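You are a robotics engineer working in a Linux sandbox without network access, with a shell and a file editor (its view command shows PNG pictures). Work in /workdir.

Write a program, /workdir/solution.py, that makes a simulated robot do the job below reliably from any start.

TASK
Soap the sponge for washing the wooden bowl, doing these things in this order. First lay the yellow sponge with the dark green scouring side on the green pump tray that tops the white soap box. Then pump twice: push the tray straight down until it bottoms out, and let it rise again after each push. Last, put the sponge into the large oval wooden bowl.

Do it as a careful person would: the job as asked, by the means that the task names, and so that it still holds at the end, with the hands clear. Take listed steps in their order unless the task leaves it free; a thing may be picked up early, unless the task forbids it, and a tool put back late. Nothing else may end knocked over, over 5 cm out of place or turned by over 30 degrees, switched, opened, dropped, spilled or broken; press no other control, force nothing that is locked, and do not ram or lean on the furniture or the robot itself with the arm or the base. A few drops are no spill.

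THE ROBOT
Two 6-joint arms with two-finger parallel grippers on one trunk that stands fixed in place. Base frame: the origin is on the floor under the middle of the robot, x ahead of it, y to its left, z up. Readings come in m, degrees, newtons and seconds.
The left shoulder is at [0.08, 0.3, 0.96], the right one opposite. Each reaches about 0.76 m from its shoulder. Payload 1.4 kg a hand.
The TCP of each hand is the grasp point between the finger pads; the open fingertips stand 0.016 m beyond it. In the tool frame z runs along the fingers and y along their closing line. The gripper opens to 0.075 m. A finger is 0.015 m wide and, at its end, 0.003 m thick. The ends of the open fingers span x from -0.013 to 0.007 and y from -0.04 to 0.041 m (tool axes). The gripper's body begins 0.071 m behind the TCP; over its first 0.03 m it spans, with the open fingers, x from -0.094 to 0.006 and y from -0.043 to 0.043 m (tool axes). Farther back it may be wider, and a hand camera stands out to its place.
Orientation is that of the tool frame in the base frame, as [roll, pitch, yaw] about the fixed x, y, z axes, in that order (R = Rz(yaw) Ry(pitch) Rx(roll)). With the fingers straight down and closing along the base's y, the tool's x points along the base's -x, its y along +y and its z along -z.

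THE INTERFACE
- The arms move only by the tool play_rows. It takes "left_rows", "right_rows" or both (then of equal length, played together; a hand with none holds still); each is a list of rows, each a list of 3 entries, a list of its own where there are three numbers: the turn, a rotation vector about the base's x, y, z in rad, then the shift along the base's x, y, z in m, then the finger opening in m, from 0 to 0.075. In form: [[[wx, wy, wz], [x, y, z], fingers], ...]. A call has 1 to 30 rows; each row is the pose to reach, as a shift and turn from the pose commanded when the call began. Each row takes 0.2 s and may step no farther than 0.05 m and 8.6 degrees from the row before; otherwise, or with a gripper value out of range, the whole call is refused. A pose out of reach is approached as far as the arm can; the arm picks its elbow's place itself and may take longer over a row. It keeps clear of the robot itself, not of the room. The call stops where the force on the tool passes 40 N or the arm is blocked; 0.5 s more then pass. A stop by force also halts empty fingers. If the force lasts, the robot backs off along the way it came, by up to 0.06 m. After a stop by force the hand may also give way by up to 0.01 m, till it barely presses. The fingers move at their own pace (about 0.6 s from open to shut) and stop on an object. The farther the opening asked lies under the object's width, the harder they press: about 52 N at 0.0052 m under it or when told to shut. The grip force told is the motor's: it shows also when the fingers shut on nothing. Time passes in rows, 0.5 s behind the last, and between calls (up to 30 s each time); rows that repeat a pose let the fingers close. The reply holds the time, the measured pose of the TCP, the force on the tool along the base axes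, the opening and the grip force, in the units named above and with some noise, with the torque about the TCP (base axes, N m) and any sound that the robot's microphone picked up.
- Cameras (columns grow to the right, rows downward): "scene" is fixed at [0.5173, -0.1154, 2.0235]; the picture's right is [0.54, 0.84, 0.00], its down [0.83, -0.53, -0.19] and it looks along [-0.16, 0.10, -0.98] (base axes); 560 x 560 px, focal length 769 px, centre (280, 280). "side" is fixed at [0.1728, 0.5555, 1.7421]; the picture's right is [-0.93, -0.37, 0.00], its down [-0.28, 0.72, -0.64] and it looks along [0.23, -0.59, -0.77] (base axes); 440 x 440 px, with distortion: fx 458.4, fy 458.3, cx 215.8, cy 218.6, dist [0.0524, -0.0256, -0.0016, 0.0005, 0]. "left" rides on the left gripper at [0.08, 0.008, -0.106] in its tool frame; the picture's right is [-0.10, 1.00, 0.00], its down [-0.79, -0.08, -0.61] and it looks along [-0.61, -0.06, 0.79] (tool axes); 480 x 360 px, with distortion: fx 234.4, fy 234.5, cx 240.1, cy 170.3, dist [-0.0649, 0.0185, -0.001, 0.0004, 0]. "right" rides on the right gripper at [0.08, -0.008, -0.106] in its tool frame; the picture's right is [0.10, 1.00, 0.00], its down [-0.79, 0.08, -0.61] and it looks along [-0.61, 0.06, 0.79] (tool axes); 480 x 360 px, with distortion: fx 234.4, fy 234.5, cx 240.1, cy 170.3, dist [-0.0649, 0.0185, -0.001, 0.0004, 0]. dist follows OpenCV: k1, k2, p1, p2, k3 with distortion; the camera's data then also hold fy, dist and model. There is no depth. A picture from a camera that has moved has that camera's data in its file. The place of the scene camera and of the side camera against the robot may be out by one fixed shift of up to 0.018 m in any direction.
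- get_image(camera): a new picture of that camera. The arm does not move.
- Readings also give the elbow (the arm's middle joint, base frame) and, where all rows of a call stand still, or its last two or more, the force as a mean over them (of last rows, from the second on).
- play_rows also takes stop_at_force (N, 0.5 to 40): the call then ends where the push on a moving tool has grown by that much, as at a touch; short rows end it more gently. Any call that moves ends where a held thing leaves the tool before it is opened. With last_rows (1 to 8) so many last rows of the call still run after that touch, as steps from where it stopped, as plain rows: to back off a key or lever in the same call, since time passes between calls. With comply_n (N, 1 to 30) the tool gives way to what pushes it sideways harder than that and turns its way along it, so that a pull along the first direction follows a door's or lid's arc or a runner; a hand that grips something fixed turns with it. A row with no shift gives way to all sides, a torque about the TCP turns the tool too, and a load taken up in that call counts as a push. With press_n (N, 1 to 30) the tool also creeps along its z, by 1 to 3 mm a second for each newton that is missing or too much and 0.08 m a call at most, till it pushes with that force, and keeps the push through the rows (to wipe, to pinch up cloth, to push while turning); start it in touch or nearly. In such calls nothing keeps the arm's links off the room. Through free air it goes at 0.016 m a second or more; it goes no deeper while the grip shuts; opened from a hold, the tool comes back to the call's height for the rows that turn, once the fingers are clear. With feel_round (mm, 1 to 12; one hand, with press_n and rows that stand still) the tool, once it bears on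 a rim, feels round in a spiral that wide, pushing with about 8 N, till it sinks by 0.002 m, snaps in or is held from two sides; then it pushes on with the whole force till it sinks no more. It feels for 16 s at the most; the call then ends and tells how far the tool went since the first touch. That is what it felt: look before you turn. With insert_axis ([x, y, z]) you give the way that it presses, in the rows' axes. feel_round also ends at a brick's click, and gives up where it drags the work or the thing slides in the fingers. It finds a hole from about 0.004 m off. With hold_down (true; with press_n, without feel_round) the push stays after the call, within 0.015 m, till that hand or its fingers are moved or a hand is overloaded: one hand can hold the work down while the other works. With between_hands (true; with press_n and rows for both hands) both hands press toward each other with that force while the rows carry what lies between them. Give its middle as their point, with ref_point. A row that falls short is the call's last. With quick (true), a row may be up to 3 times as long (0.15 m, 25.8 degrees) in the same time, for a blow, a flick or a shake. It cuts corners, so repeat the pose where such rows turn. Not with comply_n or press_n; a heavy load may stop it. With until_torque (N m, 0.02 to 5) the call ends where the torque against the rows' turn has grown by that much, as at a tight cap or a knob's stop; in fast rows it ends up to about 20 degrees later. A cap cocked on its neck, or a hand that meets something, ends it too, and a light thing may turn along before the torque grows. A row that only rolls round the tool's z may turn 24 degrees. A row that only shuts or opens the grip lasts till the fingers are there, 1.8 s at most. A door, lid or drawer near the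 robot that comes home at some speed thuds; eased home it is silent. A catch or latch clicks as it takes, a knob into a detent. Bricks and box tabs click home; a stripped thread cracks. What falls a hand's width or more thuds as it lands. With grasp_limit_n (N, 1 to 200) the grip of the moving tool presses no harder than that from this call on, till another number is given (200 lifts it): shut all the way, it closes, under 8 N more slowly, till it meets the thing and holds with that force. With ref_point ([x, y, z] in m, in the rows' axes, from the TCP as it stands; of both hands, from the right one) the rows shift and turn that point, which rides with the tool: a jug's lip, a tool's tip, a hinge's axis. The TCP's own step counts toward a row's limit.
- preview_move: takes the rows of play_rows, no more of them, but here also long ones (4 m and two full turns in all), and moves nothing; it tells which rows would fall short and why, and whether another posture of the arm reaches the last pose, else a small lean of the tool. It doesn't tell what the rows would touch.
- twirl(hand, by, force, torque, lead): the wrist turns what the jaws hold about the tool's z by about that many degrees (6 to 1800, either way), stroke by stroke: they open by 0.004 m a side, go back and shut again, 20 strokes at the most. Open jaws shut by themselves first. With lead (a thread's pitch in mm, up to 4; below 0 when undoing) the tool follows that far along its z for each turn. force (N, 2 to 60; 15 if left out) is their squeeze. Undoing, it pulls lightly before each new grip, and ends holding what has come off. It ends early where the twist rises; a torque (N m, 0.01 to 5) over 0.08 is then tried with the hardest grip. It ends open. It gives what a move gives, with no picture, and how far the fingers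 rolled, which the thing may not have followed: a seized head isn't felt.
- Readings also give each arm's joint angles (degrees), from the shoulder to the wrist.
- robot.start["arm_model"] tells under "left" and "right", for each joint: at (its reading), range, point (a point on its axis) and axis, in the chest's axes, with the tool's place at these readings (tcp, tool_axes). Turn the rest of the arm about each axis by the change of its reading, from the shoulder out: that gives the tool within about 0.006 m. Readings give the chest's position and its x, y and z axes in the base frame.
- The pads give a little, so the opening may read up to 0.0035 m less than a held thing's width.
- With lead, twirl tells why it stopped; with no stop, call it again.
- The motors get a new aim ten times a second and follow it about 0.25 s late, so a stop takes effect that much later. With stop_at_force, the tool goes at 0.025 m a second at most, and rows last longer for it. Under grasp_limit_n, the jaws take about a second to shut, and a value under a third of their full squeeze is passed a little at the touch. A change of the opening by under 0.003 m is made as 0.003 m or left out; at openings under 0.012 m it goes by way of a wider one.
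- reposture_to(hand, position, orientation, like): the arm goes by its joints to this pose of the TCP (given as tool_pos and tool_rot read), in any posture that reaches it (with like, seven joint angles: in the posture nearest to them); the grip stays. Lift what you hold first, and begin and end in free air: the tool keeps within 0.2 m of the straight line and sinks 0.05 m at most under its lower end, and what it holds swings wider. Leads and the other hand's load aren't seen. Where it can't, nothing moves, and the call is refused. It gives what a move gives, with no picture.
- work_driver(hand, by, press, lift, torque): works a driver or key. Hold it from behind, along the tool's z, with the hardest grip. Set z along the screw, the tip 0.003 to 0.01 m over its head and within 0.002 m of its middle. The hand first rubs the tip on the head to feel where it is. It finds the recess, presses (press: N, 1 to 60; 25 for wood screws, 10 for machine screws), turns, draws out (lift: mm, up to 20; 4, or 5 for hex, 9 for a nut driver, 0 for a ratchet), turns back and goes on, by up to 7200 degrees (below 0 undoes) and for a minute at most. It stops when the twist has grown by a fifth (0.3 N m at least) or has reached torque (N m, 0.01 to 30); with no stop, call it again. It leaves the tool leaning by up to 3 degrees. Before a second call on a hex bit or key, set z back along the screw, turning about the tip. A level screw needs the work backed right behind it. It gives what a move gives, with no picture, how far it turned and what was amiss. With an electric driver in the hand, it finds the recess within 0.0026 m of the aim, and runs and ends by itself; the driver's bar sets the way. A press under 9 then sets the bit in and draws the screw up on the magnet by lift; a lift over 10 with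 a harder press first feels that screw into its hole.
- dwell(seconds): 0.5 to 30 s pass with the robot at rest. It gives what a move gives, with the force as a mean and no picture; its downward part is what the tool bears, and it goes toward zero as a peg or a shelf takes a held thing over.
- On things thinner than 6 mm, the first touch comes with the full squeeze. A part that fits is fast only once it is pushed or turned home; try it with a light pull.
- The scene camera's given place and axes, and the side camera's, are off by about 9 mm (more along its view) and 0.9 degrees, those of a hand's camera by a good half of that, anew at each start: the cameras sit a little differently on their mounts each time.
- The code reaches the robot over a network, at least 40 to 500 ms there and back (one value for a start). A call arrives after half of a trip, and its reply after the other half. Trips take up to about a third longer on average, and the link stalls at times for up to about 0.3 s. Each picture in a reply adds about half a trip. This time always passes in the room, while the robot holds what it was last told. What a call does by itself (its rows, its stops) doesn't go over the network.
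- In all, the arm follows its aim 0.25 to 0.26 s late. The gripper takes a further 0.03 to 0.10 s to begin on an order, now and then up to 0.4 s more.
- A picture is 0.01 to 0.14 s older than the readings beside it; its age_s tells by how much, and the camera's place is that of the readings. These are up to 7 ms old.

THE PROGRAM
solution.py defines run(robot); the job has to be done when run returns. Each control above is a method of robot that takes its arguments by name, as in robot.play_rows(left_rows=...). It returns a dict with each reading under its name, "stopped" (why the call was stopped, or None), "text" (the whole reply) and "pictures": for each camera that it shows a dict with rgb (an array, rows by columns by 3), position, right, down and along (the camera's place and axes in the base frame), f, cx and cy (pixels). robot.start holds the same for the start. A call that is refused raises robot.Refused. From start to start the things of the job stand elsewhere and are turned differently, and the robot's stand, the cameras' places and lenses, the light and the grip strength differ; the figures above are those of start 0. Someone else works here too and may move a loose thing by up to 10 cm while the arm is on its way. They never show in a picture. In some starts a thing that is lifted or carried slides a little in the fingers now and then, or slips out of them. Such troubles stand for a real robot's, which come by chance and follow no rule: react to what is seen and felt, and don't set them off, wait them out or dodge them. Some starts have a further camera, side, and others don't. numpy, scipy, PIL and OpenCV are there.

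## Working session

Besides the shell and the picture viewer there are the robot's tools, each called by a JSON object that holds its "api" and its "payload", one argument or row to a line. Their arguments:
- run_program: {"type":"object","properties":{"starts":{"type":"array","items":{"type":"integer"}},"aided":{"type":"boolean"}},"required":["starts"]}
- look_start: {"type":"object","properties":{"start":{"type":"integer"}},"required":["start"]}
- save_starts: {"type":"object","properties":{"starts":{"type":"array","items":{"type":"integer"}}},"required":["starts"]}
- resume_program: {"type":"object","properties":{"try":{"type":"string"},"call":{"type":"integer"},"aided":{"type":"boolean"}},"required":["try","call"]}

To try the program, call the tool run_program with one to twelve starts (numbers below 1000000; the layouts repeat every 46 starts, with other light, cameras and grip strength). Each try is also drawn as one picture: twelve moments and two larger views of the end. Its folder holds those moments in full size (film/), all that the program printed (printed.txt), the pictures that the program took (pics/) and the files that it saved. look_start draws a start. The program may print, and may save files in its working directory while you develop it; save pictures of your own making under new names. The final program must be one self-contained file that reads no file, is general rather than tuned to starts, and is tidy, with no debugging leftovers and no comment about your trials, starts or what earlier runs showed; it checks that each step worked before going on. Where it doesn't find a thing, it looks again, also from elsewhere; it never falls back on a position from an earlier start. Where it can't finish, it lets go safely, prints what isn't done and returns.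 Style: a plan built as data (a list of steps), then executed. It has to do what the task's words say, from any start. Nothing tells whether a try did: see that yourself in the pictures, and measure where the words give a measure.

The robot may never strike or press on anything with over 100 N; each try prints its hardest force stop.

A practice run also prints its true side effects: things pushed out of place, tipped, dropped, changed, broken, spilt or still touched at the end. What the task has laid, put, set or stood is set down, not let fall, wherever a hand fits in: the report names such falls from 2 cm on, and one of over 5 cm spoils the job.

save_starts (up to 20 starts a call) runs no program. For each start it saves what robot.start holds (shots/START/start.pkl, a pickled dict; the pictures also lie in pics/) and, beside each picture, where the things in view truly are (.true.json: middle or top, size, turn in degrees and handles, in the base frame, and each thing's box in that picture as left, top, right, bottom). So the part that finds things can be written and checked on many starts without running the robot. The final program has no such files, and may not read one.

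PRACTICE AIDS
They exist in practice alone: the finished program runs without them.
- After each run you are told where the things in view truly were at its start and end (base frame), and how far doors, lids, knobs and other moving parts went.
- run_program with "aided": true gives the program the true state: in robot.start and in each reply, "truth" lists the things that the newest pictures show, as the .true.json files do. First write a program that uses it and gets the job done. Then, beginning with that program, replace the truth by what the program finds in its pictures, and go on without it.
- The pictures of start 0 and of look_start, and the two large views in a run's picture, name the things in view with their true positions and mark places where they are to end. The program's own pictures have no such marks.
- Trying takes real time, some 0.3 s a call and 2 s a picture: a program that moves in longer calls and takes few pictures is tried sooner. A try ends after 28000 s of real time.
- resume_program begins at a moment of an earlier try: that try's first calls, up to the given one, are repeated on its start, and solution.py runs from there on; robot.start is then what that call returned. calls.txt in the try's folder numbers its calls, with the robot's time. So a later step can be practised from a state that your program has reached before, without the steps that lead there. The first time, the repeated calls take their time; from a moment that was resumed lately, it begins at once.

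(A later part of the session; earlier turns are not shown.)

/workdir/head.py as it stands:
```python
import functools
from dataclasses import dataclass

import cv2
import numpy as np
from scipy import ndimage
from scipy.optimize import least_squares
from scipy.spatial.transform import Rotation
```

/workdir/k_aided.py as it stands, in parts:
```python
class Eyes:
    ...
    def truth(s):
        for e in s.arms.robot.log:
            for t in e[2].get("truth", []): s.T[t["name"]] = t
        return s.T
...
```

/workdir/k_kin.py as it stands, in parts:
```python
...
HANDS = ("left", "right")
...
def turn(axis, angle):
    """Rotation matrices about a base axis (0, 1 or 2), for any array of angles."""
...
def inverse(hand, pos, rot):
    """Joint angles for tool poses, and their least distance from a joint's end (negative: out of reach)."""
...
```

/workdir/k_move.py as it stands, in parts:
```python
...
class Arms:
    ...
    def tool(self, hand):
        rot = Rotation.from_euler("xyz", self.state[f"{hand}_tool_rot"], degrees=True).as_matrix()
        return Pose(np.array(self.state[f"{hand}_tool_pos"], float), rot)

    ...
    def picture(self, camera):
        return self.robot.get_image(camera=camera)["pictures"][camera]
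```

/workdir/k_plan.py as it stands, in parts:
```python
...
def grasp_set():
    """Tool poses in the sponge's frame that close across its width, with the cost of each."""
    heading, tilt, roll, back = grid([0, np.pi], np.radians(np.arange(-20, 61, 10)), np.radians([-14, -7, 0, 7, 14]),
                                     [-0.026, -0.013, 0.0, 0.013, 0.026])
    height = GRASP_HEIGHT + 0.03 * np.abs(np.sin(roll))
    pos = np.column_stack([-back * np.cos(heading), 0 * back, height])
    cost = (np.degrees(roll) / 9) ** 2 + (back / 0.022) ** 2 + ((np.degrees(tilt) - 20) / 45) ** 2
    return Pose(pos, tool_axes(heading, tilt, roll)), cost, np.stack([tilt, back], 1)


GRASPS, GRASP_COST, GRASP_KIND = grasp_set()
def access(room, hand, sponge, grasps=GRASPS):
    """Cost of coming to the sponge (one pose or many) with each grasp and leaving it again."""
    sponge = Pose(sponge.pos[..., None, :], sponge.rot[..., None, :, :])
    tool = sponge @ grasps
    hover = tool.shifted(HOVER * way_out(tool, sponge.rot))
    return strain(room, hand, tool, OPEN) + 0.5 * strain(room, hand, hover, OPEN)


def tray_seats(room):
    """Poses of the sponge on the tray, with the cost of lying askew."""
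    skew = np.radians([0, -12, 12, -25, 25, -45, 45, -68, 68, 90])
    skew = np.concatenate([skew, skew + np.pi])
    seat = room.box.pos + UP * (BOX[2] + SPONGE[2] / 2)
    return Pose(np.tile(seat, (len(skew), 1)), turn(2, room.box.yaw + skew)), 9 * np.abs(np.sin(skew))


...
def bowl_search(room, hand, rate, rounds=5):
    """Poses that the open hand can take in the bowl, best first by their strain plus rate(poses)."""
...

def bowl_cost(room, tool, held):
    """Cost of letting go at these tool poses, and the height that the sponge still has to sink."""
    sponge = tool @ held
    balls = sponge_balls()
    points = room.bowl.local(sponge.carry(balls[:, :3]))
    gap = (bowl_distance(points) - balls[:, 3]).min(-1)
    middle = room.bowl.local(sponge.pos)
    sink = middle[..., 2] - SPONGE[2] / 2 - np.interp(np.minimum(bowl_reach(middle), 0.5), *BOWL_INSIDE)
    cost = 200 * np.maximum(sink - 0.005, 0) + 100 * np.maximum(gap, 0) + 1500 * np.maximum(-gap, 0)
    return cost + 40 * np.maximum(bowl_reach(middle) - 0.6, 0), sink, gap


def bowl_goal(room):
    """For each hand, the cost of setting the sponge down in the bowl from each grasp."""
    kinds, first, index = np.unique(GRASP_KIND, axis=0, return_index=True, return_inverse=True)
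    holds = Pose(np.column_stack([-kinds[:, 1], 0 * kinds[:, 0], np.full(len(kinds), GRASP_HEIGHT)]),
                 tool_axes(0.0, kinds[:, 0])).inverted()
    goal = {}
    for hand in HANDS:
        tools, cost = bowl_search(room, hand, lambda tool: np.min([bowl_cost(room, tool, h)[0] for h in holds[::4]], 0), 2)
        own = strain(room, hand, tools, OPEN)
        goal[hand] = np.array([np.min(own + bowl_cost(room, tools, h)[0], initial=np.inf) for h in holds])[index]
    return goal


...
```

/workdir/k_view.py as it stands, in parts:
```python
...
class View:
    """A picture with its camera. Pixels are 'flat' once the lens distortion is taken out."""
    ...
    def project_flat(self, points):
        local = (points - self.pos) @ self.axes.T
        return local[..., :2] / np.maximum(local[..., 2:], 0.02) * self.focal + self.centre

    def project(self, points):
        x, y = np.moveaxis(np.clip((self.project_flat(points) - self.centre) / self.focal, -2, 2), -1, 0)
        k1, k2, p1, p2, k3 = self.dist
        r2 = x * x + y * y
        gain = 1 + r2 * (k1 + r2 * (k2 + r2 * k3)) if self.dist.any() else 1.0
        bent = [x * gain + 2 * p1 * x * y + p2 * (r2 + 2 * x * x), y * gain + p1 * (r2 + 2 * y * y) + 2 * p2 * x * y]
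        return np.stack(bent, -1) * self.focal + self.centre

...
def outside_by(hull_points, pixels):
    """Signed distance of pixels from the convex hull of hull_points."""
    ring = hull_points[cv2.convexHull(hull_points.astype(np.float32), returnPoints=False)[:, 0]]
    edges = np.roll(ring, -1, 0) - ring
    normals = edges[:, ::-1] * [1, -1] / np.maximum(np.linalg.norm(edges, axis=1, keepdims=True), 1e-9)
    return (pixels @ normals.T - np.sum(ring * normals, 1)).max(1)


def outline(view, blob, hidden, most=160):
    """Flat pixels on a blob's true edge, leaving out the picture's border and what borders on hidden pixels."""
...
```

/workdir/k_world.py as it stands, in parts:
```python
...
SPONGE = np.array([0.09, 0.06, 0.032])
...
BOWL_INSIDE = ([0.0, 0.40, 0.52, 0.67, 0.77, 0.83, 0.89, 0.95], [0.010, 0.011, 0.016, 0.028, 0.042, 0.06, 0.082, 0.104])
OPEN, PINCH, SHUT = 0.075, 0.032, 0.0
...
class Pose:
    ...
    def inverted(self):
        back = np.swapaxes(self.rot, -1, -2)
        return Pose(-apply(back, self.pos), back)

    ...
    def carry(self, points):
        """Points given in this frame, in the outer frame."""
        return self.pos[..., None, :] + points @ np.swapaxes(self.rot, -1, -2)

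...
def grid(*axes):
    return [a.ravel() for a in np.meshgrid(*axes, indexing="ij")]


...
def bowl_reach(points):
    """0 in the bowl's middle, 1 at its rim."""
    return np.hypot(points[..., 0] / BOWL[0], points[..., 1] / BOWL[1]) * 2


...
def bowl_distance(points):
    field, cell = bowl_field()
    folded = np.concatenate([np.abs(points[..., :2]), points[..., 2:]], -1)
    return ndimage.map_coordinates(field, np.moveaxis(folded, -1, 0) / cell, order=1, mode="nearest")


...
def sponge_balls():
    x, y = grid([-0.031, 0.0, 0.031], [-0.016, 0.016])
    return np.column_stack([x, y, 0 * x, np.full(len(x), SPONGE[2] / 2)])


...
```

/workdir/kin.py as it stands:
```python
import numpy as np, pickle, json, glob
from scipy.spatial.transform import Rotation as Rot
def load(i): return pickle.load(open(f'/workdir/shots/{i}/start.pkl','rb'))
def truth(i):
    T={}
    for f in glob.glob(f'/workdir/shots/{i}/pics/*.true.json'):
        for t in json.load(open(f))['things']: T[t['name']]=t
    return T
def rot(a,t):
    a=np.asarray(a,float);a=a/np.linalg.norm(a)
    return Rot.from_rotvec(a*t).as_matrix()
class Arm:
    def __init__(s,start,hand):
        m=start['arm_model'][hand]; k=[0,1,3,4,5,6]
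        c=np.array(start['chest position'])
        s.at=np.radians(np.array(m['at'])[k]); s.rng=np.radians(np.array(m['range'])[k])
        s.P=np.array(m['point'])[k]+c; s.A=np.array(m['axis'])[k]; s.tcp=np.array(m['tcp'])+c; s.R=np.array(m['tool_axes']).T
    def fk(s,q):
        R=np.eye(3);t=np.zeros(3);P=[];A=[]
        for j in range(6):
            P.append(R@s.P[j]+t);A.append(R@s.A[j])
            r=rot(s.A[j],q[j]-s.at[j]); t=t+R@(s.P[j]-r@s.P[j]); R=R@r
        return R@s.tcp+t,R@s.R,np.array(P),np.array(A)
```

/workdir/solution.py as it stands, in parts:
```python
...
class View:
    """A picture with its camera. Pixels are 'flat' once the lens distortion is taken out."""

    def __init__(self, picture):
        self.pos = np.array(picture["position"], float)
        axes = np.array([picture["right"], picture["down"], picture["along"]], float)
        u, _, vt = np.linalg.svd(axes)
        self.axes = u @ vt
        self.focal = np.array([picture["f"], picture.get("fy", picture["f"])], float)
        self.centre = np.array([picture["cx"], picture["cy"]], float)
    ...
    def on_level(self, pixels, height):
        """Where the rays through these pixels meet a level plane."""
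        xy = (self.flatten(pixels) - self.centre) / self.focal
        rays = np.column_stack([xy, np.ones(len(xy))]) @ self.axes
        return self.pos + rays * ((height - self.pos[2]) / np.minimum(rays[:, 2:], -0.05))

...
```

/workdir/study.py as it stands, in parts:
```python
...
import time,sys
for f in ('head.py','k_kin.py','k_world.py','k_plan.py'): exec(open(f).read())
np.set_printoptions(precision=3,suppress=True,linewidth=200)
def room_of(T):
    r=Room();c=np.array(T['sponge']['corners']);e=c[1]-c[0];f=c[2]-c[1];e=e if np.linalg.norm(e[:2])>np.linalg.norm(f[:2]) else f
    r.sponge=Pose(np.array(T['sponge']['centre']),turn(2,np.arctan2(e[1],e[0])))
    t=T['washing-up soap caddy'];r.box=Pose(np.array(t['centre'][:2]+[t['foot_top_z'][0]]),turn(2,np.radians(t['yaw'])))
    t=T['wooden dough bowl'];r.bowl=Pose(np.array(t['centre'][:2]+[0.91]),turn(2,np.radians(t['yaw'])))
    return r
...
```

{"api": "run_program", "payload": {
  "starts": [22,27],
  "aided": true
}}

```text
start 22: the program ran to its end; ended at 157 s after 94 calls; force stops 0; side effects: sponge was let fall 3 cm into its place; picture: runs/009_start22/film.png
truly, at the start (base frame, m): sponge middle [0.398, -0.096, 0.926]; washing-up soap caddy middle [0.377, 0.098, 0.93], turned -73.0 degrees; soap caddy tray middle [0.377, 0.098, 0.954], slid to -0.0 (shut 0.0, open 0.008); wooden dough bowl middle [0.817, -0.283, 0.962], turned -83.0 degrees; linen top drawer middle [0.553, -0.156, 0.755], slid to 0.0 (shut 0.0, open 0.43)
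truly, at the end (base frame, m): sponge middle [0.801, -0.268, 0.941]; washing-up soap caddy middle [0.377, 0.098, 0.93], turned -73.0 degrees; soap caddy tray middle [0.377, 0.098, 0.954], slid to -0.0 (shut 0.0, open 0.008); wooden dough bowl middle [0.816, -0.281, 0.962], turned -80.0 degrees
truly, parts that move: soap caddy tray slides from 0 (shut) to 8 (open) mm: -0 at the start, -0 to 8 on the way, -0 at the end; linen top drawer slides from 0 (shut) to 430 (open) mm: 0 at the start, 0 to 0 on the way, 0 at the end; linen middle drawer slides from 0 (shut) to 430 (open) mm: 0 at the start, 0 to 0 on the way, 0 at the end; second splashback socket switch turns from -7 (shut) to 7 (open) degrees: 7 at the start, 7 to 7 on the way, 7 at the end; splashback socket switch turns from -7 (shut) to 7 (open) degrees: -7 at the start, -7 to -7 on the way, -7 at the end
fetch left 0.2903854420120421 29.999999999999996 0.0 relay left 7.339768158061425
grip 11.0 0.033
seat 10 0.07837652202479826
pump 0.5774894854317146 left [ 0.21692647 -0.14117437 -0.96592583]
  push 18.4 mm 2.3 N 0.008
  push 22.4 mm 3.9 N 0.008
pump 0.4186264100637757 left [ 0.21724122 -0.14068955 -0.96592583]
  push 16.9 mm 6.8 N 0.008
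  push 21.5 mm 7.5 N 0.008
fetch right 12.923834518874676 -20.0 -0.026 relay left 18.920720373480926
grip 6.8 0.033
bowl 9.318246164839595 (np.float64(8.032677049459515), np.float64(0.04486177366558698), np.float64(0.0006032231634211724)) [ 0. 54. 42. 17.  0. -3.]
before release {'name': 'sponge', 'centre': [0.755, -0.292, 0.971], 'corners': [[0.776, -0.26, 0.956], [0.745, -0.254, 0.944], [0.738, -0.324, 0.976], [0.769, -0.325, 0.965]], 'top_z': 1.016} [1.8, 0.7, 2.8]
after release {'name': 'sponge', 'centre': [0.758, -0.29, 0.981], 'corners': [[0.778, -0.321, 1.012], [0.776, -0.258, 1.013], [0.738, -0.259, 0.949], [0.739, -0.322, 0.951]], 'top_z': 1.03}
at rest {'name': 'sponge', 'centre': [0.801, -0.268, 0.941], 'corners': [[0.853, -0.284, 0.95], [0.835, -0.225, 0.929], [0.749, -0.251, 0.932], [0.768, -0.31, 0.952]], 'top_z': 0.959}

start 27: the program ran to its end; ended at 141 s after 100 calls; force stops 0; side effects: sponge was let fall 4 cm into its place; picture: runs/009_start27/film.png
truly, at the start (base frame, m): sponge middle [0.504, -0.065, 0.926]; washing-up soap caddy middle [0.495, 0.133, 0.93], turned -177.0 degrees; soap caddy tray middle [0.495, 0.133, 0.954], slid to -0.0 (shut 0.0, open 0.008); wooden dough bowl middle [0.81, -0.177, 0.962], turned -100.0 degrees; linen top drawer middle [0.603, -0.106, 0.755], slid to 0.0 (shut 0.0, open 0.43); sink cupboard right door middle [0.409, 0.351, 0.512], turned to 0.0 degrees (shut 0.0, open 105.0)
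truly, at the end (base frame, m): sponge middle [0.775, -0.215, 0.95]; washing-up soap caddy middle [0.495, 0.133, 0.93], turned -177.0 degrees; soap caddy tray middle [0.495, 0.133, 0.954], slid to -0.0 (shut 0.0, open 0.008); wooden dough bowl middle [0.81, -0.177, 0.962], turned -100.0 degrees
truly, parts that move: soap caddy tray slides from 0 (shut) to 8 (open) mm: -0 at the start, -0 to 8 on the way, -0 at the end; linen top drawer slides from 0 (shut) to 430 (open) mm: 0 at the start, 0 to 0 on the way, 0 at the end; sink cupboard right door turns from 0 (shut) to 105 (open) degrees: 0 at the start, 0 to 0 on the way, 0 at the end; linen middle drawer slides from 0 (shut) to 430 (open) mm: 0 at the start, 0 to 0 on the way, 0 at the end; second splashback socket switch turns from -7 (shut) to 7 (open) degrees: 7 at the start, 7 to 7 on the way, 7 at the end; splashback socket switch turns from -7 (shut) to 7 (open) degrees: -7 at the start, -7 to -7 on the way, -7 at the end
fetch left 4.729911433739879 40.0 0.013 relay right 8.927521217910636
grip 8.3 0.0331
seat 0 1.0222293833121938
pump 0.9077254038086398 left [ 0.39320758 -0.15489995 -0.90630779]
  push 15.1 mm 4.0 N 0.008
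  push 18.2 mm 6.6 N 0.008
  push 20.2 mm 6.8 N 0.008
pump 0.7438190224772678 left [ 0.39289446 -0.15569244 -0.90630779]
  push 14.7 mm 5.6 N 0.008
  push 18.8 mm 6.6 N 0.008
  push 20.6 mm 8.7 N 0.008
fetch right 14.418639152376075 59.99999999999999 -0.013 relay left 19.912123676429896
grip 7.7 0.0331
bowl 12.783587791954563 (np.float64(10.9484686726967), np.float64(0.059272889773656724), np.float64(0.0009389071796535482)) [ 8. 59. 39.  9.  5.  1.]
before release {'name': 'sponge', 'centre': [0.761, -0.214, 0.997], 'corners': [[0.804, -0.244, 0.998], [0.8, -0.18, 0.998], [0.714, -0.187, 0.998], [0.717, -0.245, 1.001]], 'top_z': 1.024} [-9.2, -2.2, -2.4]
after release {'name': 'sponge', 'centre': [0.775, -0.215, 0.95], 'corners': [[0.824, -0.241, 0.95], [0.819, -0.182, 0.949], [0.726, -0.19, 0.949], [0.731, -0.249, 0.95]], 'top_z': 0.977}
at rest {'name': 'sponge', 'centre': [0.775, -0.215, 0.95], 'corners': [[0.824, -0.241, 0.95], [0.819, -0.182, 0.949], [0.726, -0.19, 0.949], [0.731, -0.249, 0.95]], 'top_z': 0.977}
```

```bash
cd /workdir && python - <<'E'
s=open('k_plan.py').read()
a=s.index('def bowl_cost');b=s.index('def bowl_goal')
s=s[:a]+'''def bowl_drop(sponge):
    """How far the sponge's middle sinks when it is let go at these poses (in the bowl's frame)."""
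    azimuth = np.arctan2(sponge.rot[..., 1, 0], sponge.rot[..., 0, 0])
    along, across = grid([-1.0, 1.0], [-1.0, 1.0])
    corners = np.column_stack([along, across, -np.ones(4)]) * (SPONGE / 2 - [0.003, 0.003, 0])
    pitch = roll = 0 * azimuth
    for _ in range(6):
        rot = turn(2, azimuth) @ turn(1, pitch) @ turn(0, roll)
        points = Pose(sponge.pos * [1, 1, 0], rot).carry(corners)
        rise = np.interp(bowl_reach(points), *BOWL_INSIDE) - points[..., 2]
        pitch, roll = pitch - 0.5 * rise @ along / (2 * SPONGE[0]), roll + 0.5 * rise @ across / (2 * SPONGE[1])
    misfit = np.degrees(np.arccos(np.minimum(np.abs(np.sum(rot[..., 2] * sponge.rot[..., 2], -1)), 1)))
    slope = np.degrees(np.arccos(rot[..., 2, 2]))
    tumbles = np.clip(np.maximum((misfit - 20) / 30, (slope - 38) / 15), 0, 1)
    floor = BOWL_INSIDE[1][0] + SPONGE[2] / 2 + 0.003
    return sponge.pos[..., 2] - (rise.mean(-1) * (1 - tumbles) + floor * tumbles)


def bowl_cost(room, tool, held):
    """Cost of letting go at these tool poses."""
    sponge = room.bowl.inverted() @ tool @ held
    balls = sponge_balls()
    gap = (bowl_distance(sponge.carry(balls[:, :3])) - balls[:, 3]).min(-1)
    height = np.maximum(sponge.pos[..., 2] - 0.045, 0)
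    return 400 * np.maximum(bowl_drop(sponge) - 0.006, 0) + 1500 * np.maximum(-gap, 0) + 200 * height


'''+s[b:]
s=s.replace("bowl_cost(room, tool, h)[0]","bowl_cost(room, tool, h)").replace("bowl_cost(room, tools, h)[0]","bowl_cost(room, tools, h)")
s=s.replace("np.arange(-20, 61, 10)","np.arange(-60, 61, 10)").replace("((np.degrees(tilt) - 20) / 45) ** 2","((np.degrees(tilt) - 10) / 50) ** 2")
open('k_plan.py','w').write(s)
E
cat > study3.py <<'E'
from study import *
import sys
for i in range(int(sys.argv[1]),46,2):
    r=room_of(truth(i));t0=time.time();g=bowl_goal(r)['right'];t1=time.time()
    seats,sc=tray_seats(r)
    direct=access(r,'right',seats)+sc[:,None]+GRASP_COST+g
    o=f'{i:2d} {r.bowl.pos[:2].round(2)}'
    for k,c0 in (((g+GRASP_COST).argmin(),(g+GRASP_COST).min()),(np.unravel_index(direct.argmin(),direct.shape)[1],direct.min())):
        held=GRASPS[k].inverted()
        tools,c=bowl_search(r,'right',lambda t:bowl_cost(r,t,held));t2=time.time()
        sp=r.bowl.inverted()@tools[0]@held
        q=np.degrees(inverse('right',tools[0].pos,tools[0].rot)[0]).round().astype(int)
        o+=' | %.1f tau %3.0f back %3.0f  c %.1f drop %2.0f z %2.0f slope %3.0f j3 %d side %3d spin %4d'%(c0,np.degrees(GRASP_KIND[k,0]),GRASP_KIND[k,1]*1000,c[0],bowl_drop(sp)*1000,sp.pos[2]*1000,np.degrees(np.arccos(sp.rot[2,2])),q[2],q[4],q[5])
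    print(o,flush=True)
E
(python study3.py 0 > /tmp/a.txt & python study3.py 1 > /tmp/b.txt; wait); sort -n /tmp/a.txt /tmp/b.txt
```

```text
 0 [ 0.75 -0.18] | 17.1 tau -50 back -26  c 12.2 drop 29 z 58 slope 105 j3 51 side  19 spin   13 | 17.5 tau  60 back   0  c 7.2 drop 12 z 60 slope  22 j3 37 side  18 spin   -8
 1 [ 0.75 -0.18] | 12.7 tau  60 back -13  c 6.5 drop 11 z 58 slope  10 j3 40 side  10 spin    9 | 20.3 tau  60 back   0  c 7.2 drop 15 z 55 slope  12 j3 39 side   5 spin   -1
 2 [ 0.77 -0.2 ] | 13.4 tau  60 back -13  c 8.1 drop 13 z 58 slope   8 j3 35 side   8 spin    5 | 13.4 tau  60 back -13  c 8.1 drop 13 z 58 slope   8 j3 35 side   8 spin    5
 3 [ 0.64 -0.24] | 0.5 tau  30 back   0  c 0.1 drop  2 z 45 slope  29 j3 48 side   5 spin   78 | 1.7 tau  60 back   0  c 0.1 drop  0 z 45 slope  31 j3 60 side  -8 spin  -21
 4 [ 0.67 -0.16] | 0.7 tau  30 back   0  c 0.3 drop  3 z 44 slope  40 j3 46 side -19 spin  -61 | 2.1 tau  50 back   0  c 0.7 drop  6 z 44 slope  10 j3 44 side  -3 spin   -4
 5 [ 0.77 -0.19] | 15.9 tau -20 back -26  c 13.3 drop 29 z 58 slope  83 j3 38 side -12 spin   -7 | 28.4 tau  60 back  13  c 17.1 drop 12 z 114 slope  33 j3 37 side -13 spin   30
 6 [ 0.78 -0.16] | 20.5 tau -10 back -26  c 13.8 drop 29 z 58 slope  76 j3 37 side  14 spin   10 | 26.2 tau  60 back -26  c 17.5 drop 32 z 71 slope  10 j3 37 side  20 spin    9
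 7 [ 0.79 -0.18] | 17.0 tau -20 back -26  c 13.4 drop 29 z 58 slope  83 j3 39 side   1 spin    0 | 21.1 tau -40 back -26  c 13.7 drop 30 z 59 slope 101 j3 39 side   0 spin   -2
 8 [ 0.77 -0.19] | 11.0 tau  60 back  26  c 6.7 drop 11 z 56 slope  30 j3 35 side  17 spin  -22 | 11.0 tau  60 back  26  c 6.7 drop 11 z 56 slope  30 j3 35 side  17 spin  -22
 9 [ 0.61 -0.22] | 0.1 tau  10 back   0  c 0.0 drop  6 z 42 slope  25 j3 50 side   2 spin  102 | 0.4 tau  40 back   0  c 0.0 drop  3 z 40 slope  16 j3 50 side  -1 spin   20
10 [ 0.73 -0.24] | 10.0 tau  20 back -13  c 8.4 drop 20 z 49 slope  35 j3 40 side   3 spin    7 | 17.5 tau  60 back  26  c 4.6 drop  3 z 54 slope  28 j3 32 side -27 spin   23
11 [ 0.74 -0.17] | 6.3 tau  60 back  26  c 2.4 drop -0 z 46 slope  33 j3 36 side  -3 spin   36 | inf tau -60 back -26  c 9.1 drop 21 z 52 slope  50 j3 42 side -11 spin -112
12 [ 0.81 -0.23] | 23.4 tau -50 back -26  c 17.8 drop 29 z 77 slope 115 j3 41 side  -2 spin   -1 | 39.2 tau  60 back  26  c 21.0 drop 17 z 119 slope  36 j3 32 side -22 spin   21
13 [ 0.73 -0.23] | 3.6 tau  50 back  13  c 1.2 drop  3 z 47 slope  44 j3 45 side   0 spin   62 | 9.6 tau  60 back  26  c 0.9 drop  3 z 45 slope  34 j3 44 side  -4 spin   35
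14 [ 0.72 -0.16] | 3.0 tau  50 back  13  c 1.4 drop  5 z 50 slope  52 j3 48 side   6 spin   76 | 3.7 tau  60 back   0  c 1.7 drop  3 z 46 slope  26 j3 48 side   4 spin  -22
15 [ 0.79 -0.26] | 18.5 tau -30 back -26  c 13.0 drop 29 z 58 slope  91 j3 49 side   3 spin    0 | 25.7 tau -40 back -26  c 12.5 drop 29 z 58 slope  98 j3 43 side  -9 spin   -8
16 [ 0.8  -0.22] | 16.2 tau -10 back -26  c 13.8 drop 29 z 58 slope  77 j3 42 side   1 spin   -1 | 27.1 tau  60 back   0  c 17.3 drop 29 z 72 slope   1 j3 36 side -14 spin    1
17 [ 0.7 -0.3] | 1.6 tau  40 back  13  c 0.2 drop  3 z 45 slope  34 j3 44 side  13 spin  -38 | 1.8 tau  50 back  13  c 0.1 drop  5 z 45 slope  27 j3 46 side   5 spin  -29
18 [ 0.74 -0.13] | 6.1 tau  50 back  13  c 3.9 drop  6 z 51 slope  36 j3 31 side  14 spin  -36 | inf tau -60 back -26  c 9.4 drop 23 z 52 slope  46 j3 43 side  -2 spin -111
19 [ 0.73 -0.27] | 2.7 tau  40 back  13  c 1.0 drop  4 z 44 slope  32 j3 39 side  -1 spin   49 | 4.9 tau  60 back  26  c 0.3 drop  5 z 45 slope  33 j3 45 side  -3 spin   41
20 [ 0.6  -0.16] | 0.2 tau  30 back   0  c 0.0 drop  5 z 44 slope  25 j3 52 side   7 spin  -22 | 8.7 tau  60 back  13  c 0.0 drop  6 z 44 slope  28 j3 76 side  10 spin   20
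21 [ 0.77 -0.33] | 15.2 tau   0 back -26  c 11.9 drop 27 z 56 slope  64 j3 41 side  -7 spin   -9 | 18.5 tau -20 back -26  c 12.2 drop 29 z 58 slope  80 j3 41 side   0 spin   -2
22 [ 0.82 -0.28] | 24.8 tau -40 back -26  c 18.3 drop 31 z 75 slope 108 j3 43 side   9 spin    6 | 25.0 tau -40 back -26  c 18.3 drop 31 z 75 slope 108 j3 43 side   9 spin    6
23 [ 0.71 -0.2 ] | 6.8 tau  20 back  13  c 4.9 drop 10 z 51 slope  56 j3 39 side  19 spin   95 | 9.4 tau  60 back  26  c 2.1 drop  5 z 43 slope  30 j3 38 side  -3 spin   25
24 [ 0.59 -0.23] | 0.0 tau  10 back   0  c 0.0 drop  4 z 39 slope  20 j3 52 side  -2 spin   88 | 9.3 tau  60 back  13  c 0.1 drop  3 z 45 slope  34 j3 77 side   2 spin  -11
25 [ 0.6  -0.21] | 0.0 tau  10 back   0  c 0.0 drop  5 z 43 slope  32 j3 51 side   6 spin   88 | 1.5 tau  60 back  13  c 0.0 drop  6 z 43 slope  28 j3 71 side   4 spin    6
26 [ 0.79 -0.23] | 17.4 tau -10 back -26  c 13.8 drop 29 z 58 slope  76 j3 36 side   3 spin    5 | 21.8 tau  60 back   0  c 14.8 drop 24 z 68 slope  10 j3 31 side  10 spin    3
27 [ 0.81 -0.18] | 21.7 tau -30 back -26  c 18.4 drop 33 z 71 slope  94 j3 34 side  -2 spin   -2 | 29.4 tau  60 back -26  c 20.3 drop 18 z 117 slope   6 j3 29 side  14 spin   10
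28 [ 0.68 -0.28] | 1.0 tau  50 back   0  c 0.0 drop  0 z 45 slope  23 j3 50 side  -1 spin  -23 | 1.0 tau  50 back   0  c 0.0 drop  0 z 45 slope  23 j3 50 side  -1 spin  -23
29 [ 0.77 -0.17] | 15.6 tau   0 back -26  c 13.4 drop 29 z 58 slope  67 j3 50 side  -3 spin   -7 | 23.9 tau  60 back   0  c 13.9 drop 22 z 70 slope  14 j3 37 side  -8 spin   12
30 [ 0.7  -0.21] | 3.5 tau  10 back  13  c 1.5 drop  6 z 49 slope  53 j3 43 side  -1 spin -102 | 4.4 tau  50 back   0  c 1.4 drop  5 z 42 slope  17 j3 42 side  -9 spin   13
31 [ 0.79 -0.16] | 19.6 tau -20 back -26  c 14.0 drop 30 z 59 slope  87 j3 46 side  19 spin   10 | inf tau -60 back -26  c 18.9 drop 37 z 66 slope 120 j3 34 side  10 spin   20
32 [ 0.77 -0.2 ] | 12.5 tau  40 back -13  c 11.0 drop 21 z 58 slope  11 j3 30 side   8 spin    9 | 18.9 tau  60 back  26  c 8.3 drop 15 z 59 slope  49 j3 44 side -10 spin   43
33 [ 0.76 -0.19] | 14.1 tau   0 back -26  c 11.8 drop 27 z 56 slope  63 j3 41 side  -2 spin    0 | 21.4 tau  60 back  13  c 14.8 drop 22 z 73 slope  15 j3 33 side  -4 spin   15
34 [ 0.75 -0.21] | 11.3 tau  60 back  13  c 2.9 drop  6 z 50 slope  40 j3 42 side   4 spin   51 | 11.3 tau  60 back  13  c 2.9 drop  6 z 50 slope  40 j3 42 side   4 spin   51
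35 [ 0.74 -0.26] | 4.5 tau  60 back  26  c 1.1 drop  3 z 45 slope  34 j3 39 side  -7 spin   31 | 5.1 tau  60 back  26  c 1.1 drop  3 z 45 slope  34 j3 39 side  -7 spin   31
36 [ 0.69 -0.08] | 3.2 tau  60 back   0  c 1.2 drop  4 z 45 slope  20 j3 42 side   4 spin   -5 | inf tau -60 back -26  c 5.2 drop 16 z 45 slope  34 j3 37 side  15 spin -111
37 [ 0.7  -0.08] | 6.2 tau  50 back  26  c 2.2 drop  6 z 42 slope   8 j3 40 side  10 spin    1 | 8.6 tau  60 back  26  c 1.3 drop  6 z 44 slope  30 j3 43 side -16 spin   29
38 [ 0.74 -0.1 ] | 14.2 tau   0 back -26  c 12.3 drop 27 z 56 slope  64 j3 39 side   1 spin    1 | inf tau -60 back -26  c 14.7 drop 30 z 59 slope 123 j3 34 side  -5 spin    9
39 [ 0.59 -0.25] | 0.0 tau  10 back   0  c 0.0 drop  4 z 43 slope  31 j3 64 side  -6 spin   91 | 10.0 tau  60 back   0  c 0.1 drop  1 z 45 slope  31 j3 78 side -12 spin  -24
40 [ 0.79 -0.17] | 20.9 tau -10 back -26  c 15.7 drop 32 z 61 slope  77 j3 36 side   2 spin    1 | 35.8 tau  60 back   0  c 21.8 drop 37 z 79 slope  13 j3 37 side   3 spin   -4
41 [ 0.79 -0.14] | 19.7 tau -10 back -26  c 15.2 drop 33 z 62 slope  75 j3 41 side   2 spin   -3 | 28.0 tau  60 back  13  c 18.0 drop 14 z 117 slope  25 j3 45 side -20 spin   18
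42 [ 0.71 -0.18] | 2.8 tau  30 back  26  c 0.8 drop  6 z 44 slope  39 j3 40 side   6 spin   76 | 4.9 tau  60 back   0  c 1.3 drop  1 z 45 slope  26 j3 51 side  11 spin  -13
43 [ 0.57 -0.28] | 0.0 tau  10 back   0  c 0.0 drop  2 z 40 slope  24 j3 63 side   1 spin   99 | 1.5 tau  60 back   0  c 0.0 drop -1 z 45 slope  32 j3 89 side  -9 spin  -26
44 [ 0.79 -0.31] | 17.7 tau -40 back -26  c 12.6 drop 29 z 58 slope 101 j3 43 side  13 spin    7 | 20.6 tau  60 back -26  c 16.9 drop 12 z 116 slope   3 j3 67 side  17 spin   13
45 [ 0.75 -0.28] | 11.4 tau  50 back   0  c 9.3 drop 13 z 64 slope  25 j3 30 side  14 spin  -20 | 14.4 tau  60 back   0  c 6.1 drop  9 z 53 slope  14 j3 29 side   7 spin  -19
```

```bash
cd /workdir && cat > tips.py <<'E'
from kin import load
import pickle,glob
for f in ('head.py','k_kin.py','k_world.py','k_view.py'): exec(open(f).read())
np.set_printoptions(precision=1,suppress=True,linewidth=200)
ims=[]
for i in (0,4,5,21,37,44):
    s=load(i);row=[]
    for h in HANDS:
        v=View(s['pictures'][h]);rot=Rotation.from_euler('xyz',s[h+'_tool_rot'],degrees=True).as_matrix();tool=Pose(np.array(s[h+'_tool_pos']),rot)
        im=cv2.resize(np.array(s['pictures'][h]['rgb'],np.uint8)[110:200,150:340,::-1],None,fx=2,fy=2,interpolation=cv2.INTER_CUBIC)
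        for x in (-0.008,0,0.007):
          for p in v.project(tool.carry(np.array([[x,-0.0385,0.016],[x,0.0385,0.016]]))): cv2.circle(im,tuple(((p-[150,110]+.25)*2).round().astype(int)),2,(0,0,255),-1)
        row.append(im)
    ims.append(np.hstack(row))
cv2.imwrite('view/a.png',np.vstack([np.hstack(ims[k:k+2]) for k in (0,2,4)]))
E
python tips.py
```

```text
(no output)
```

View /workdir/view/a.png

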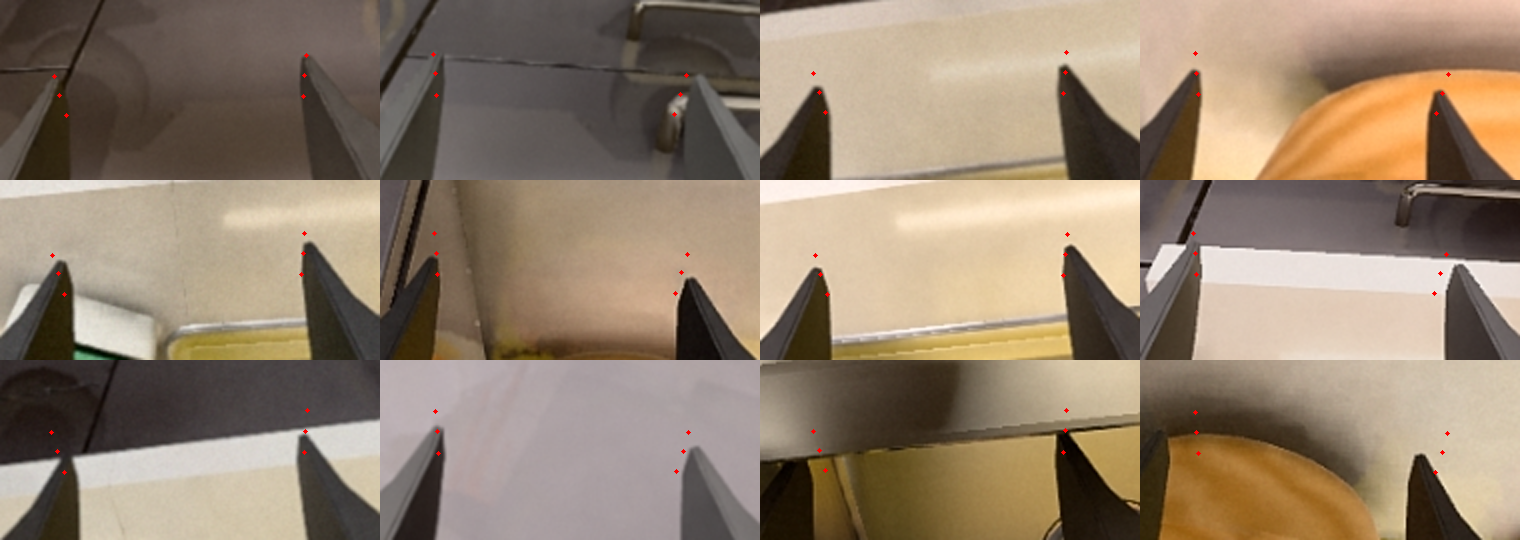

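```bash
cd /workdir && cat > tipfit.py <<'E'
from kin import load
import pickle,glob
for f in ('head.py','k_kin.py','k_world.py','k_view.py'): exec(open(f).read())
np.set_printoptions(precision=1,suppress=True,linewidth=200)
D=[]
for i in range(60):
    s=load(i)
    for h in HANDS:
        v=View(s['pictures'][h]);rot=Rotation.from_euler('xyz',s[h+'_tool_rot'],degrees=True).as_matrix();tool=Pose(np.array(s[h+'_tool_pos']),rot)
        E=[]
        for side in (-1,1):
            u,w=v.project(tool.carry(np.array([[-0.003,side*0.0385,0.016]])))[0].round().astype(int)
            box=np.zeros(v.val.shape,bool);box[w-18:w+36,u-35:u+35]=True
            if np.percentile(v.val[w-18:w-12,u-25:u+25],5)<0.5: break
            lab,n=ndimage.label(box&(v.val<0.4))
            if n!=1: break
            e=outline(v,lab==1,~ndimage.binary_erosion(box,iterations=1));top=e[:,1].min();E.append(e[e[:,1]<top+26])
        if len(E)==2: D.append((i,h,v,tool,E))
print(len(D))
def hull(p,side):
    a=[(x,side*(0.0375+y),z) for z,x0,x1,yo in ((0.016,*p[:3]),(-0.016,*p[3:6])) for x in (x0,x1) for y in (0,yo)]
    return np.array(a)
def res(x):
    p=x[:6]/1000;r=[]
    for k,(i,h,v,tool,E) in enumerate(D):
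        d=x[6+3*k:9+3*k]/1000
        for side,e in zip((-1,1),E): r.append(outside_by(v.project_flat(tool.carry(hull(p,side)+d)),e)*0.5)
        r.append(d/0.003)
    return np.concatenate(r)
x=least_squares(res,np.r_[-4,2,2,-12,8,9,np.zeros(3*len(D))],loss='soft_l1').x
print(x[:6]);d=x[6:].reshape(-1,3);print(d.mean(0),d.std(0));print(np.std(res(x))*2)
pickle.dump({(i,h):d[k] for k,(i,h,*_) in enumerate(D)},open('tipref.pkl','wb'))
E
python tipfit.py
```

```text
13
[ -7.5   2.9   2.5 -39.9   1.5   9.3]
[ 0.1 -0.5 -0.6] [2.1 3.8 3.2]
1.0326342912715858
```

```bash
cd /workdir && cat > k_view.py <<'E'
# ---------------------------------------------------------------- pictures
def spin_of(vec):
    return Rotation.from_rotvec(vec).as_matrix()


def hull_order(pixels):
    return cv2.convexHull(pixels.astype(np.float32), returnPoints=False)[:, 0]


def outside_by(corners, pixels):
    """Signed distance of pixels from the convex hull of the corners."""
    ring = corners[hull_order(corners)]
    edges = np.roll(ring, -1, 0) - ring
    normals = edges[:, ::-1] * [1, -1] / np.maximum(np.linalg.norm(edges, axis=1, keepdims=True), 1e-9)
    return (pixels @ normals.T - np.sum(ring * normals, 1)).max(1)


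class View:
    """A picture with its camera. Pixels are 'flat' once the lens distortion is taken out."""

    def __init__(self, picture, tool=None):
        self.pos = np.array(picture["position"], float)
        u, _, vt = np.linalg.svd(np.array([picture["right"], picture["down"], picture["along"]], float))
        self.axes = u @ vt
        self.focal = np.array([picture["f"], picture.get("fy", picture["f"])], float)
        self.centre = np.array([picture["cx"], picture["cy"]], float)
        self.dist = np.array(picture.get("dist", np.zeros(5)), float)
        self.rgb = cv2.GaussianBlur(np.asarray(picture["rgb"], np.float32) / 255, (0, 0), 0.8)
        self.hue, self.sat, self.val = np.moveaxis(cv2.cvtColor(self.rgb, cv2.COLOR_RGB2HSV), -1, 0)
        self.white = max(np.percentile(self.val, 92), 0.5)
        self.hidden = np.zeros(self.val.shape, bool)
        self.tool = tool
        self.pivot = self.pos if tool is None else tool.pos
        self.doubt = np.repeat([0.007, 0.011] if tool is None else [0.007, 0.05], 3)

    def skew(self, error):
        """What a pose error of the camera, in units of its doubt, does to the world that it sees."""
        shift, rot = error[:3] * self.doubt[:3], spin_of(error[3:] * self.doubt[3:])
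        return Pose(self.pivot - rot @ self.pivot + shift, rot)

    def depth(self, points):
        return (points - self.pos) @ self.axes[2]

    def project_flat(self, points):
        local = (points - self.pos) @ self.axes.T
        return local[..., :2] / np.maximum(local[..., 2:], 0.02) * self.focal + self.centre

    def project(self, points):
        x, y = np.moveaxis(np.clip((self.project_flat(points) - self.centre) / self.focal, -1.6, 1.6), -1, 0)
        k1, k2, p1, p2, k3 = self.dist
        r2 = x * x + y * y
        gain = 1 + r2 * (k1 + r2 * (k2 + r2 * k3))
        bent = [x * gain + 2 * p1 * x * y + p2 * (r2 + 2 * x * x), y * gain + p1 * (r2 + 2 * y * y) + 2 * p2 * x * y]
        return np.stack(bent, -1) * self.focal + self.centre

    def flatten(self, pixels):
        matrix = np.array([[self.focal[0], 0, self.centre[0]], [0, self.focal[1], self.centre[1]], [0, 0, 1]])
        pixels = np.asarray(pixels, float).reshape(-1, 1, 2)
        return cv2.undistortPoints(pixels, matrix, self.dist, P=matrix).reshape(-1, 2)

    def on_level(self, pixels, height):
        """Where the rays through these pixels meet a level plane."""
        xy = (self.flatten(pixels) - self.centre) / self.focal
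        rays = np.column_stack([xy, np.ones(len(xy))]) @ self.axes
        return self.pos + rays * ((height - self.pos[2]) / np.minimum(rays[:, 2:], -0.05))

    def sample(self, image, pixels):
        pixels = np.asarray(pixels, np.float32)
        return cv2.remap(image, pixels[..., 0], pixels[..., 1], cv2.INTER_LINEAR, borderMode=cv2.BORDER_REPLICATE)

    def rim(self, points, steps=4):
        """Points along the outline that a convex body shows to the camera."""
        ring = points[hull_order(self.project_flat(points))]
        shares = np.linspace(0, 1, steps, endpoint=False)[:, None]
        return (ring[:, None] + (np.roll(ring, -1, 0) - ring)[:, None] * shares).reshape(-1, 3)

    def silhouette(self, points):
        mask = np.zeros(self.val.shape, np.uint8)
        cv2.fillPoly(mask, [np.round(self.project(self.rim(points)) * 8).astype(np.int32)], 1, shift=3)
        return mask > 0

    def covered_by(self, centres, radii):
        mask = np.zeros(self.val.shape, np.uint8)
        for pixel, radius, depth in zip(self.project(centres), radii, self.depth(centres)):
            if depth > 1.2 * radius:
                cv2.circle(mask, np.round(pixel).astype(int).tolist(), int(self.focal[0] * radius / depth), 1, -1)
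        return mask > 0

    def outline(self, blob, hidden, most=120):
        """Flat pixels on a blob's true edge, without the picture's border and what borders on hidden pixels."""
        contours = cv2.findContours(blob.astype(np.uint8), cv2.RETR_EXTERNAL, cv2.CHAIN_APPROX_NONE)[0]
        contour = np.vstack([c[:, 0] for c in contours]).astype(float)
        along = np.roll(contour, -4, 0) - np.roll(contour, 4, 0)
        normal = along[:, ::-1] * [-1, 1] / np.maximum(np.linalg.norm(along, axis=1, keepdims=True), 1e-9)
        steps = np.arange(-2.5, 3.1, 0.5)
        colours = self.sample(self.rgb, contour[:, None] + normal[:, None] * steps[:, None])
        slope = np.linalg.norm(np.diff(colours, axis=1), axis=2) ** 3 + 1e-12
        edge = contour + normal * (slope @ (steps[:-1] + 0.25) / slope.sum(1))[:, None]
        keep = np.all((contour > 2) & (contour < np.array(blob.shape[::-1]) - 3), 1)
        keep &= self.sample(hidden.astype(np.float32), (contour + 4 * normal)[None])[0] < 0.5
        edge = edge[keep]
        return self.flatten(edge[:: max(1, len(edge) // most)]) if len(edge) else edge

    def coloured(self, hue_from, hue_to, sat, val):
        return (self.hue > hue_from) & (self.hue < hue_to) & (self.sat > sat) & (self.val > val * self.white)


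MOUNT_SHIFTS = np.column_stack(grid(*[np.arange(-0.012, 0.0121, 0.001)] * 3))


def fingertip_fit(view):
    """How well each shift of a hand camera on its mount lays the open fingertips on edges in its picture."""
    log = np.log(view.val + 0.05)
    score = np.zeros(len(MOUNT_SHIFTS))
    for side in (-1, 1):
        ends = [(x, side * (OPEN / 2 + y), z) for z, xs, thick in FINGER_END for x in xs for y in (0, thick)]
        rim = view.rim(view.tool.carry(np.array(ends)), 6)
        along = np.roll(view.project(rim), -1, 0) - view.project(rim)
        normal = along[:, ::-1] * [1, -1] / np.linalg.norm(along, axis=1, keepdims=True)
        tip = view.tool.local(rim)[:, 2] > -0.012
        pixels = view.project(rim[tip] - (MOUNT_SHIFTS @ view.tool.rot.T)[:, None])
        step = view.sample(log, pixels + 1.5 * normal[tip]) - view.sample(log, pixels - 1.5 * normal[tip])
        score += np.clip(step, -0.2, 0.8).mean(1)
    return score
E
sed -i 's/^OPEN, PINCH, SHUT = .*/FINGER_END = ((0.016, (-0.0075, 0.003), 0.0025), (-0.016, (-0.04, 0.0015), 0.0093))\n&/' k_world.py
cat > tiptest.py <<'E'
from kin import load
import pickle,glob,time
for f in ('head.py','k_kin.py','k_world.py','k_view.py'): exec(open(f).read())
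np.set_printoptions(precision=1,suppress=True,linewidth=200)
ref=pickle.load(open('tipref.pkl','rb'));A=[]
def toolof(s,h): return Pose(np.array(s[h+'_tool_pos']),Rotation.from_euler('xyz',s[h+'_tool_rot'],degrees=True).as_matrix())
for i in range(60):
    s=load(i)
    for h in HANDS:
        v=View(s['pictures'][h],toolof(s,h));t=time.time();sc=fingertip_fit(v);k=sc.argmax()
        if (i,h) in ref: print(i,h,MOUNT_SHIFTS[k]*1000,-ref[i,h],sc[k].round(2),'%.2fs'%(time.time()-t))
        A.append([sc[k],*MOUNT_SHIFTS[k]*1000])
A=np.array(A);print(np.percentile(A[:,0],[0,25,50,75,100])*10);B=A[A[:,0]>0.8];print(len(B),B.mean(0),B.std(0))
for d in ('008_start0','008_start22','008_start3','009_start27'):
    L=pickle.load(open(f'runs/{d}/log.pkl','rb'));st=L[0][2];o={h:[] for h in HANDS}
    for n,k,r in L:
        if n=='play_rows': st=r
        if n=='get_image' and k['camera'] in HANDS and st[k['camera']+'_finger_gap']>0.073:
            h=k['camera'];sc=fingertip_fit(View(r['pictures'][h],toolof(st,h)));o[h].append(f'{(MOUNT_SHIFTS[sc.argmax()]*1000).round().astype(int)}{sc.max():.1f}')
    for h in HANDS: print(d,h,*o[h])
E
python tiptest.py
```

```text
4 left [1. 0. 0.] [ 1.6  0.5 -1.9] 1.44 0.09s
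5 left [ 0. -1. -2.] [ 0.2 -1.3 -2.6] 1.4 0.09s
9 left [ 1.  9. -4.] [ 0.6  8.6 -4.6] 1.35 0.09s
13 left [-5. -1.  2.] [-4.7 -1.2  0.7] 1.48 0.09s
21 left [-1.  0.  3.] [-1.  -0.4  1.5] 1.41 0.08s
22 left [-3.  5.  5.] [-2.2  5.5  2.3] 1.45 0.08s
24 left [-3. -3.  4.] [-2.9 -3.2  2.3] 1.48 0.09s
33 left [ 1. -1. -2.] [ 0.6 -1.3 -3.2] 1.52 0.07s
37 right [-1. -2.  4.] [ 1.6 -0.6  5.3] 0.84 0.09s
40 left [-1.  5.  1.] [-0.8  5.4 -0.3] 1.47 0.08s
42 left [ 3. -7.  5.] [ 3.3 -6.6  3.9] 1.49 0.08s
51 left [ 1.  1. -1.] [ 1.   1.3 -1.4] 1.3 0.09s
59 left [0. 0. 8.] [0.8 0.  6.1] 1.42 0.08s
[ 2.5  3.5  5.1 12.1 15.2]
43 [ 1.3 -2.5  0.3  3.2] [0.2 4.  3.6 4.2]
008_start0 left
008_start0 right [-7 -2  6]0.9 [ 1  1 -7]0.8 [-7 -2  4]0.6 [-7 -2  8]0.5 [ 1  1 -8]0.6 [-7 -2  5]1.3 [-7 -2  5]1.4 [-6 -2  4]1.4
008_start22 left [-3  5  4]1.5 [-3  6  4]1.5 [-4  4  9]0.6 [-3  5  4]1.0 [-2  5  3]1.5
008_start22 right [-5  5  2]1.5 [-5  6  2]1.5 [-6  7  6]1.2
008_start3 left
008_start3 right [-6  2  0]1.2 [-6  2  0]1.2 [-5  1 -1]1.4
009_start27 left [-8  1 10]1.3 [-8  1 11]1.4 [-9  1 12]0.9 [-8  1 11]1.0 [-8  0 11]1.1
009_start27 right [4 7 0]1.4 [ 5  7 -2]1.3 [11 -2 11]0.5 [ 11 -12 -12]0.0 [ 5  7 -1]1.3
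```

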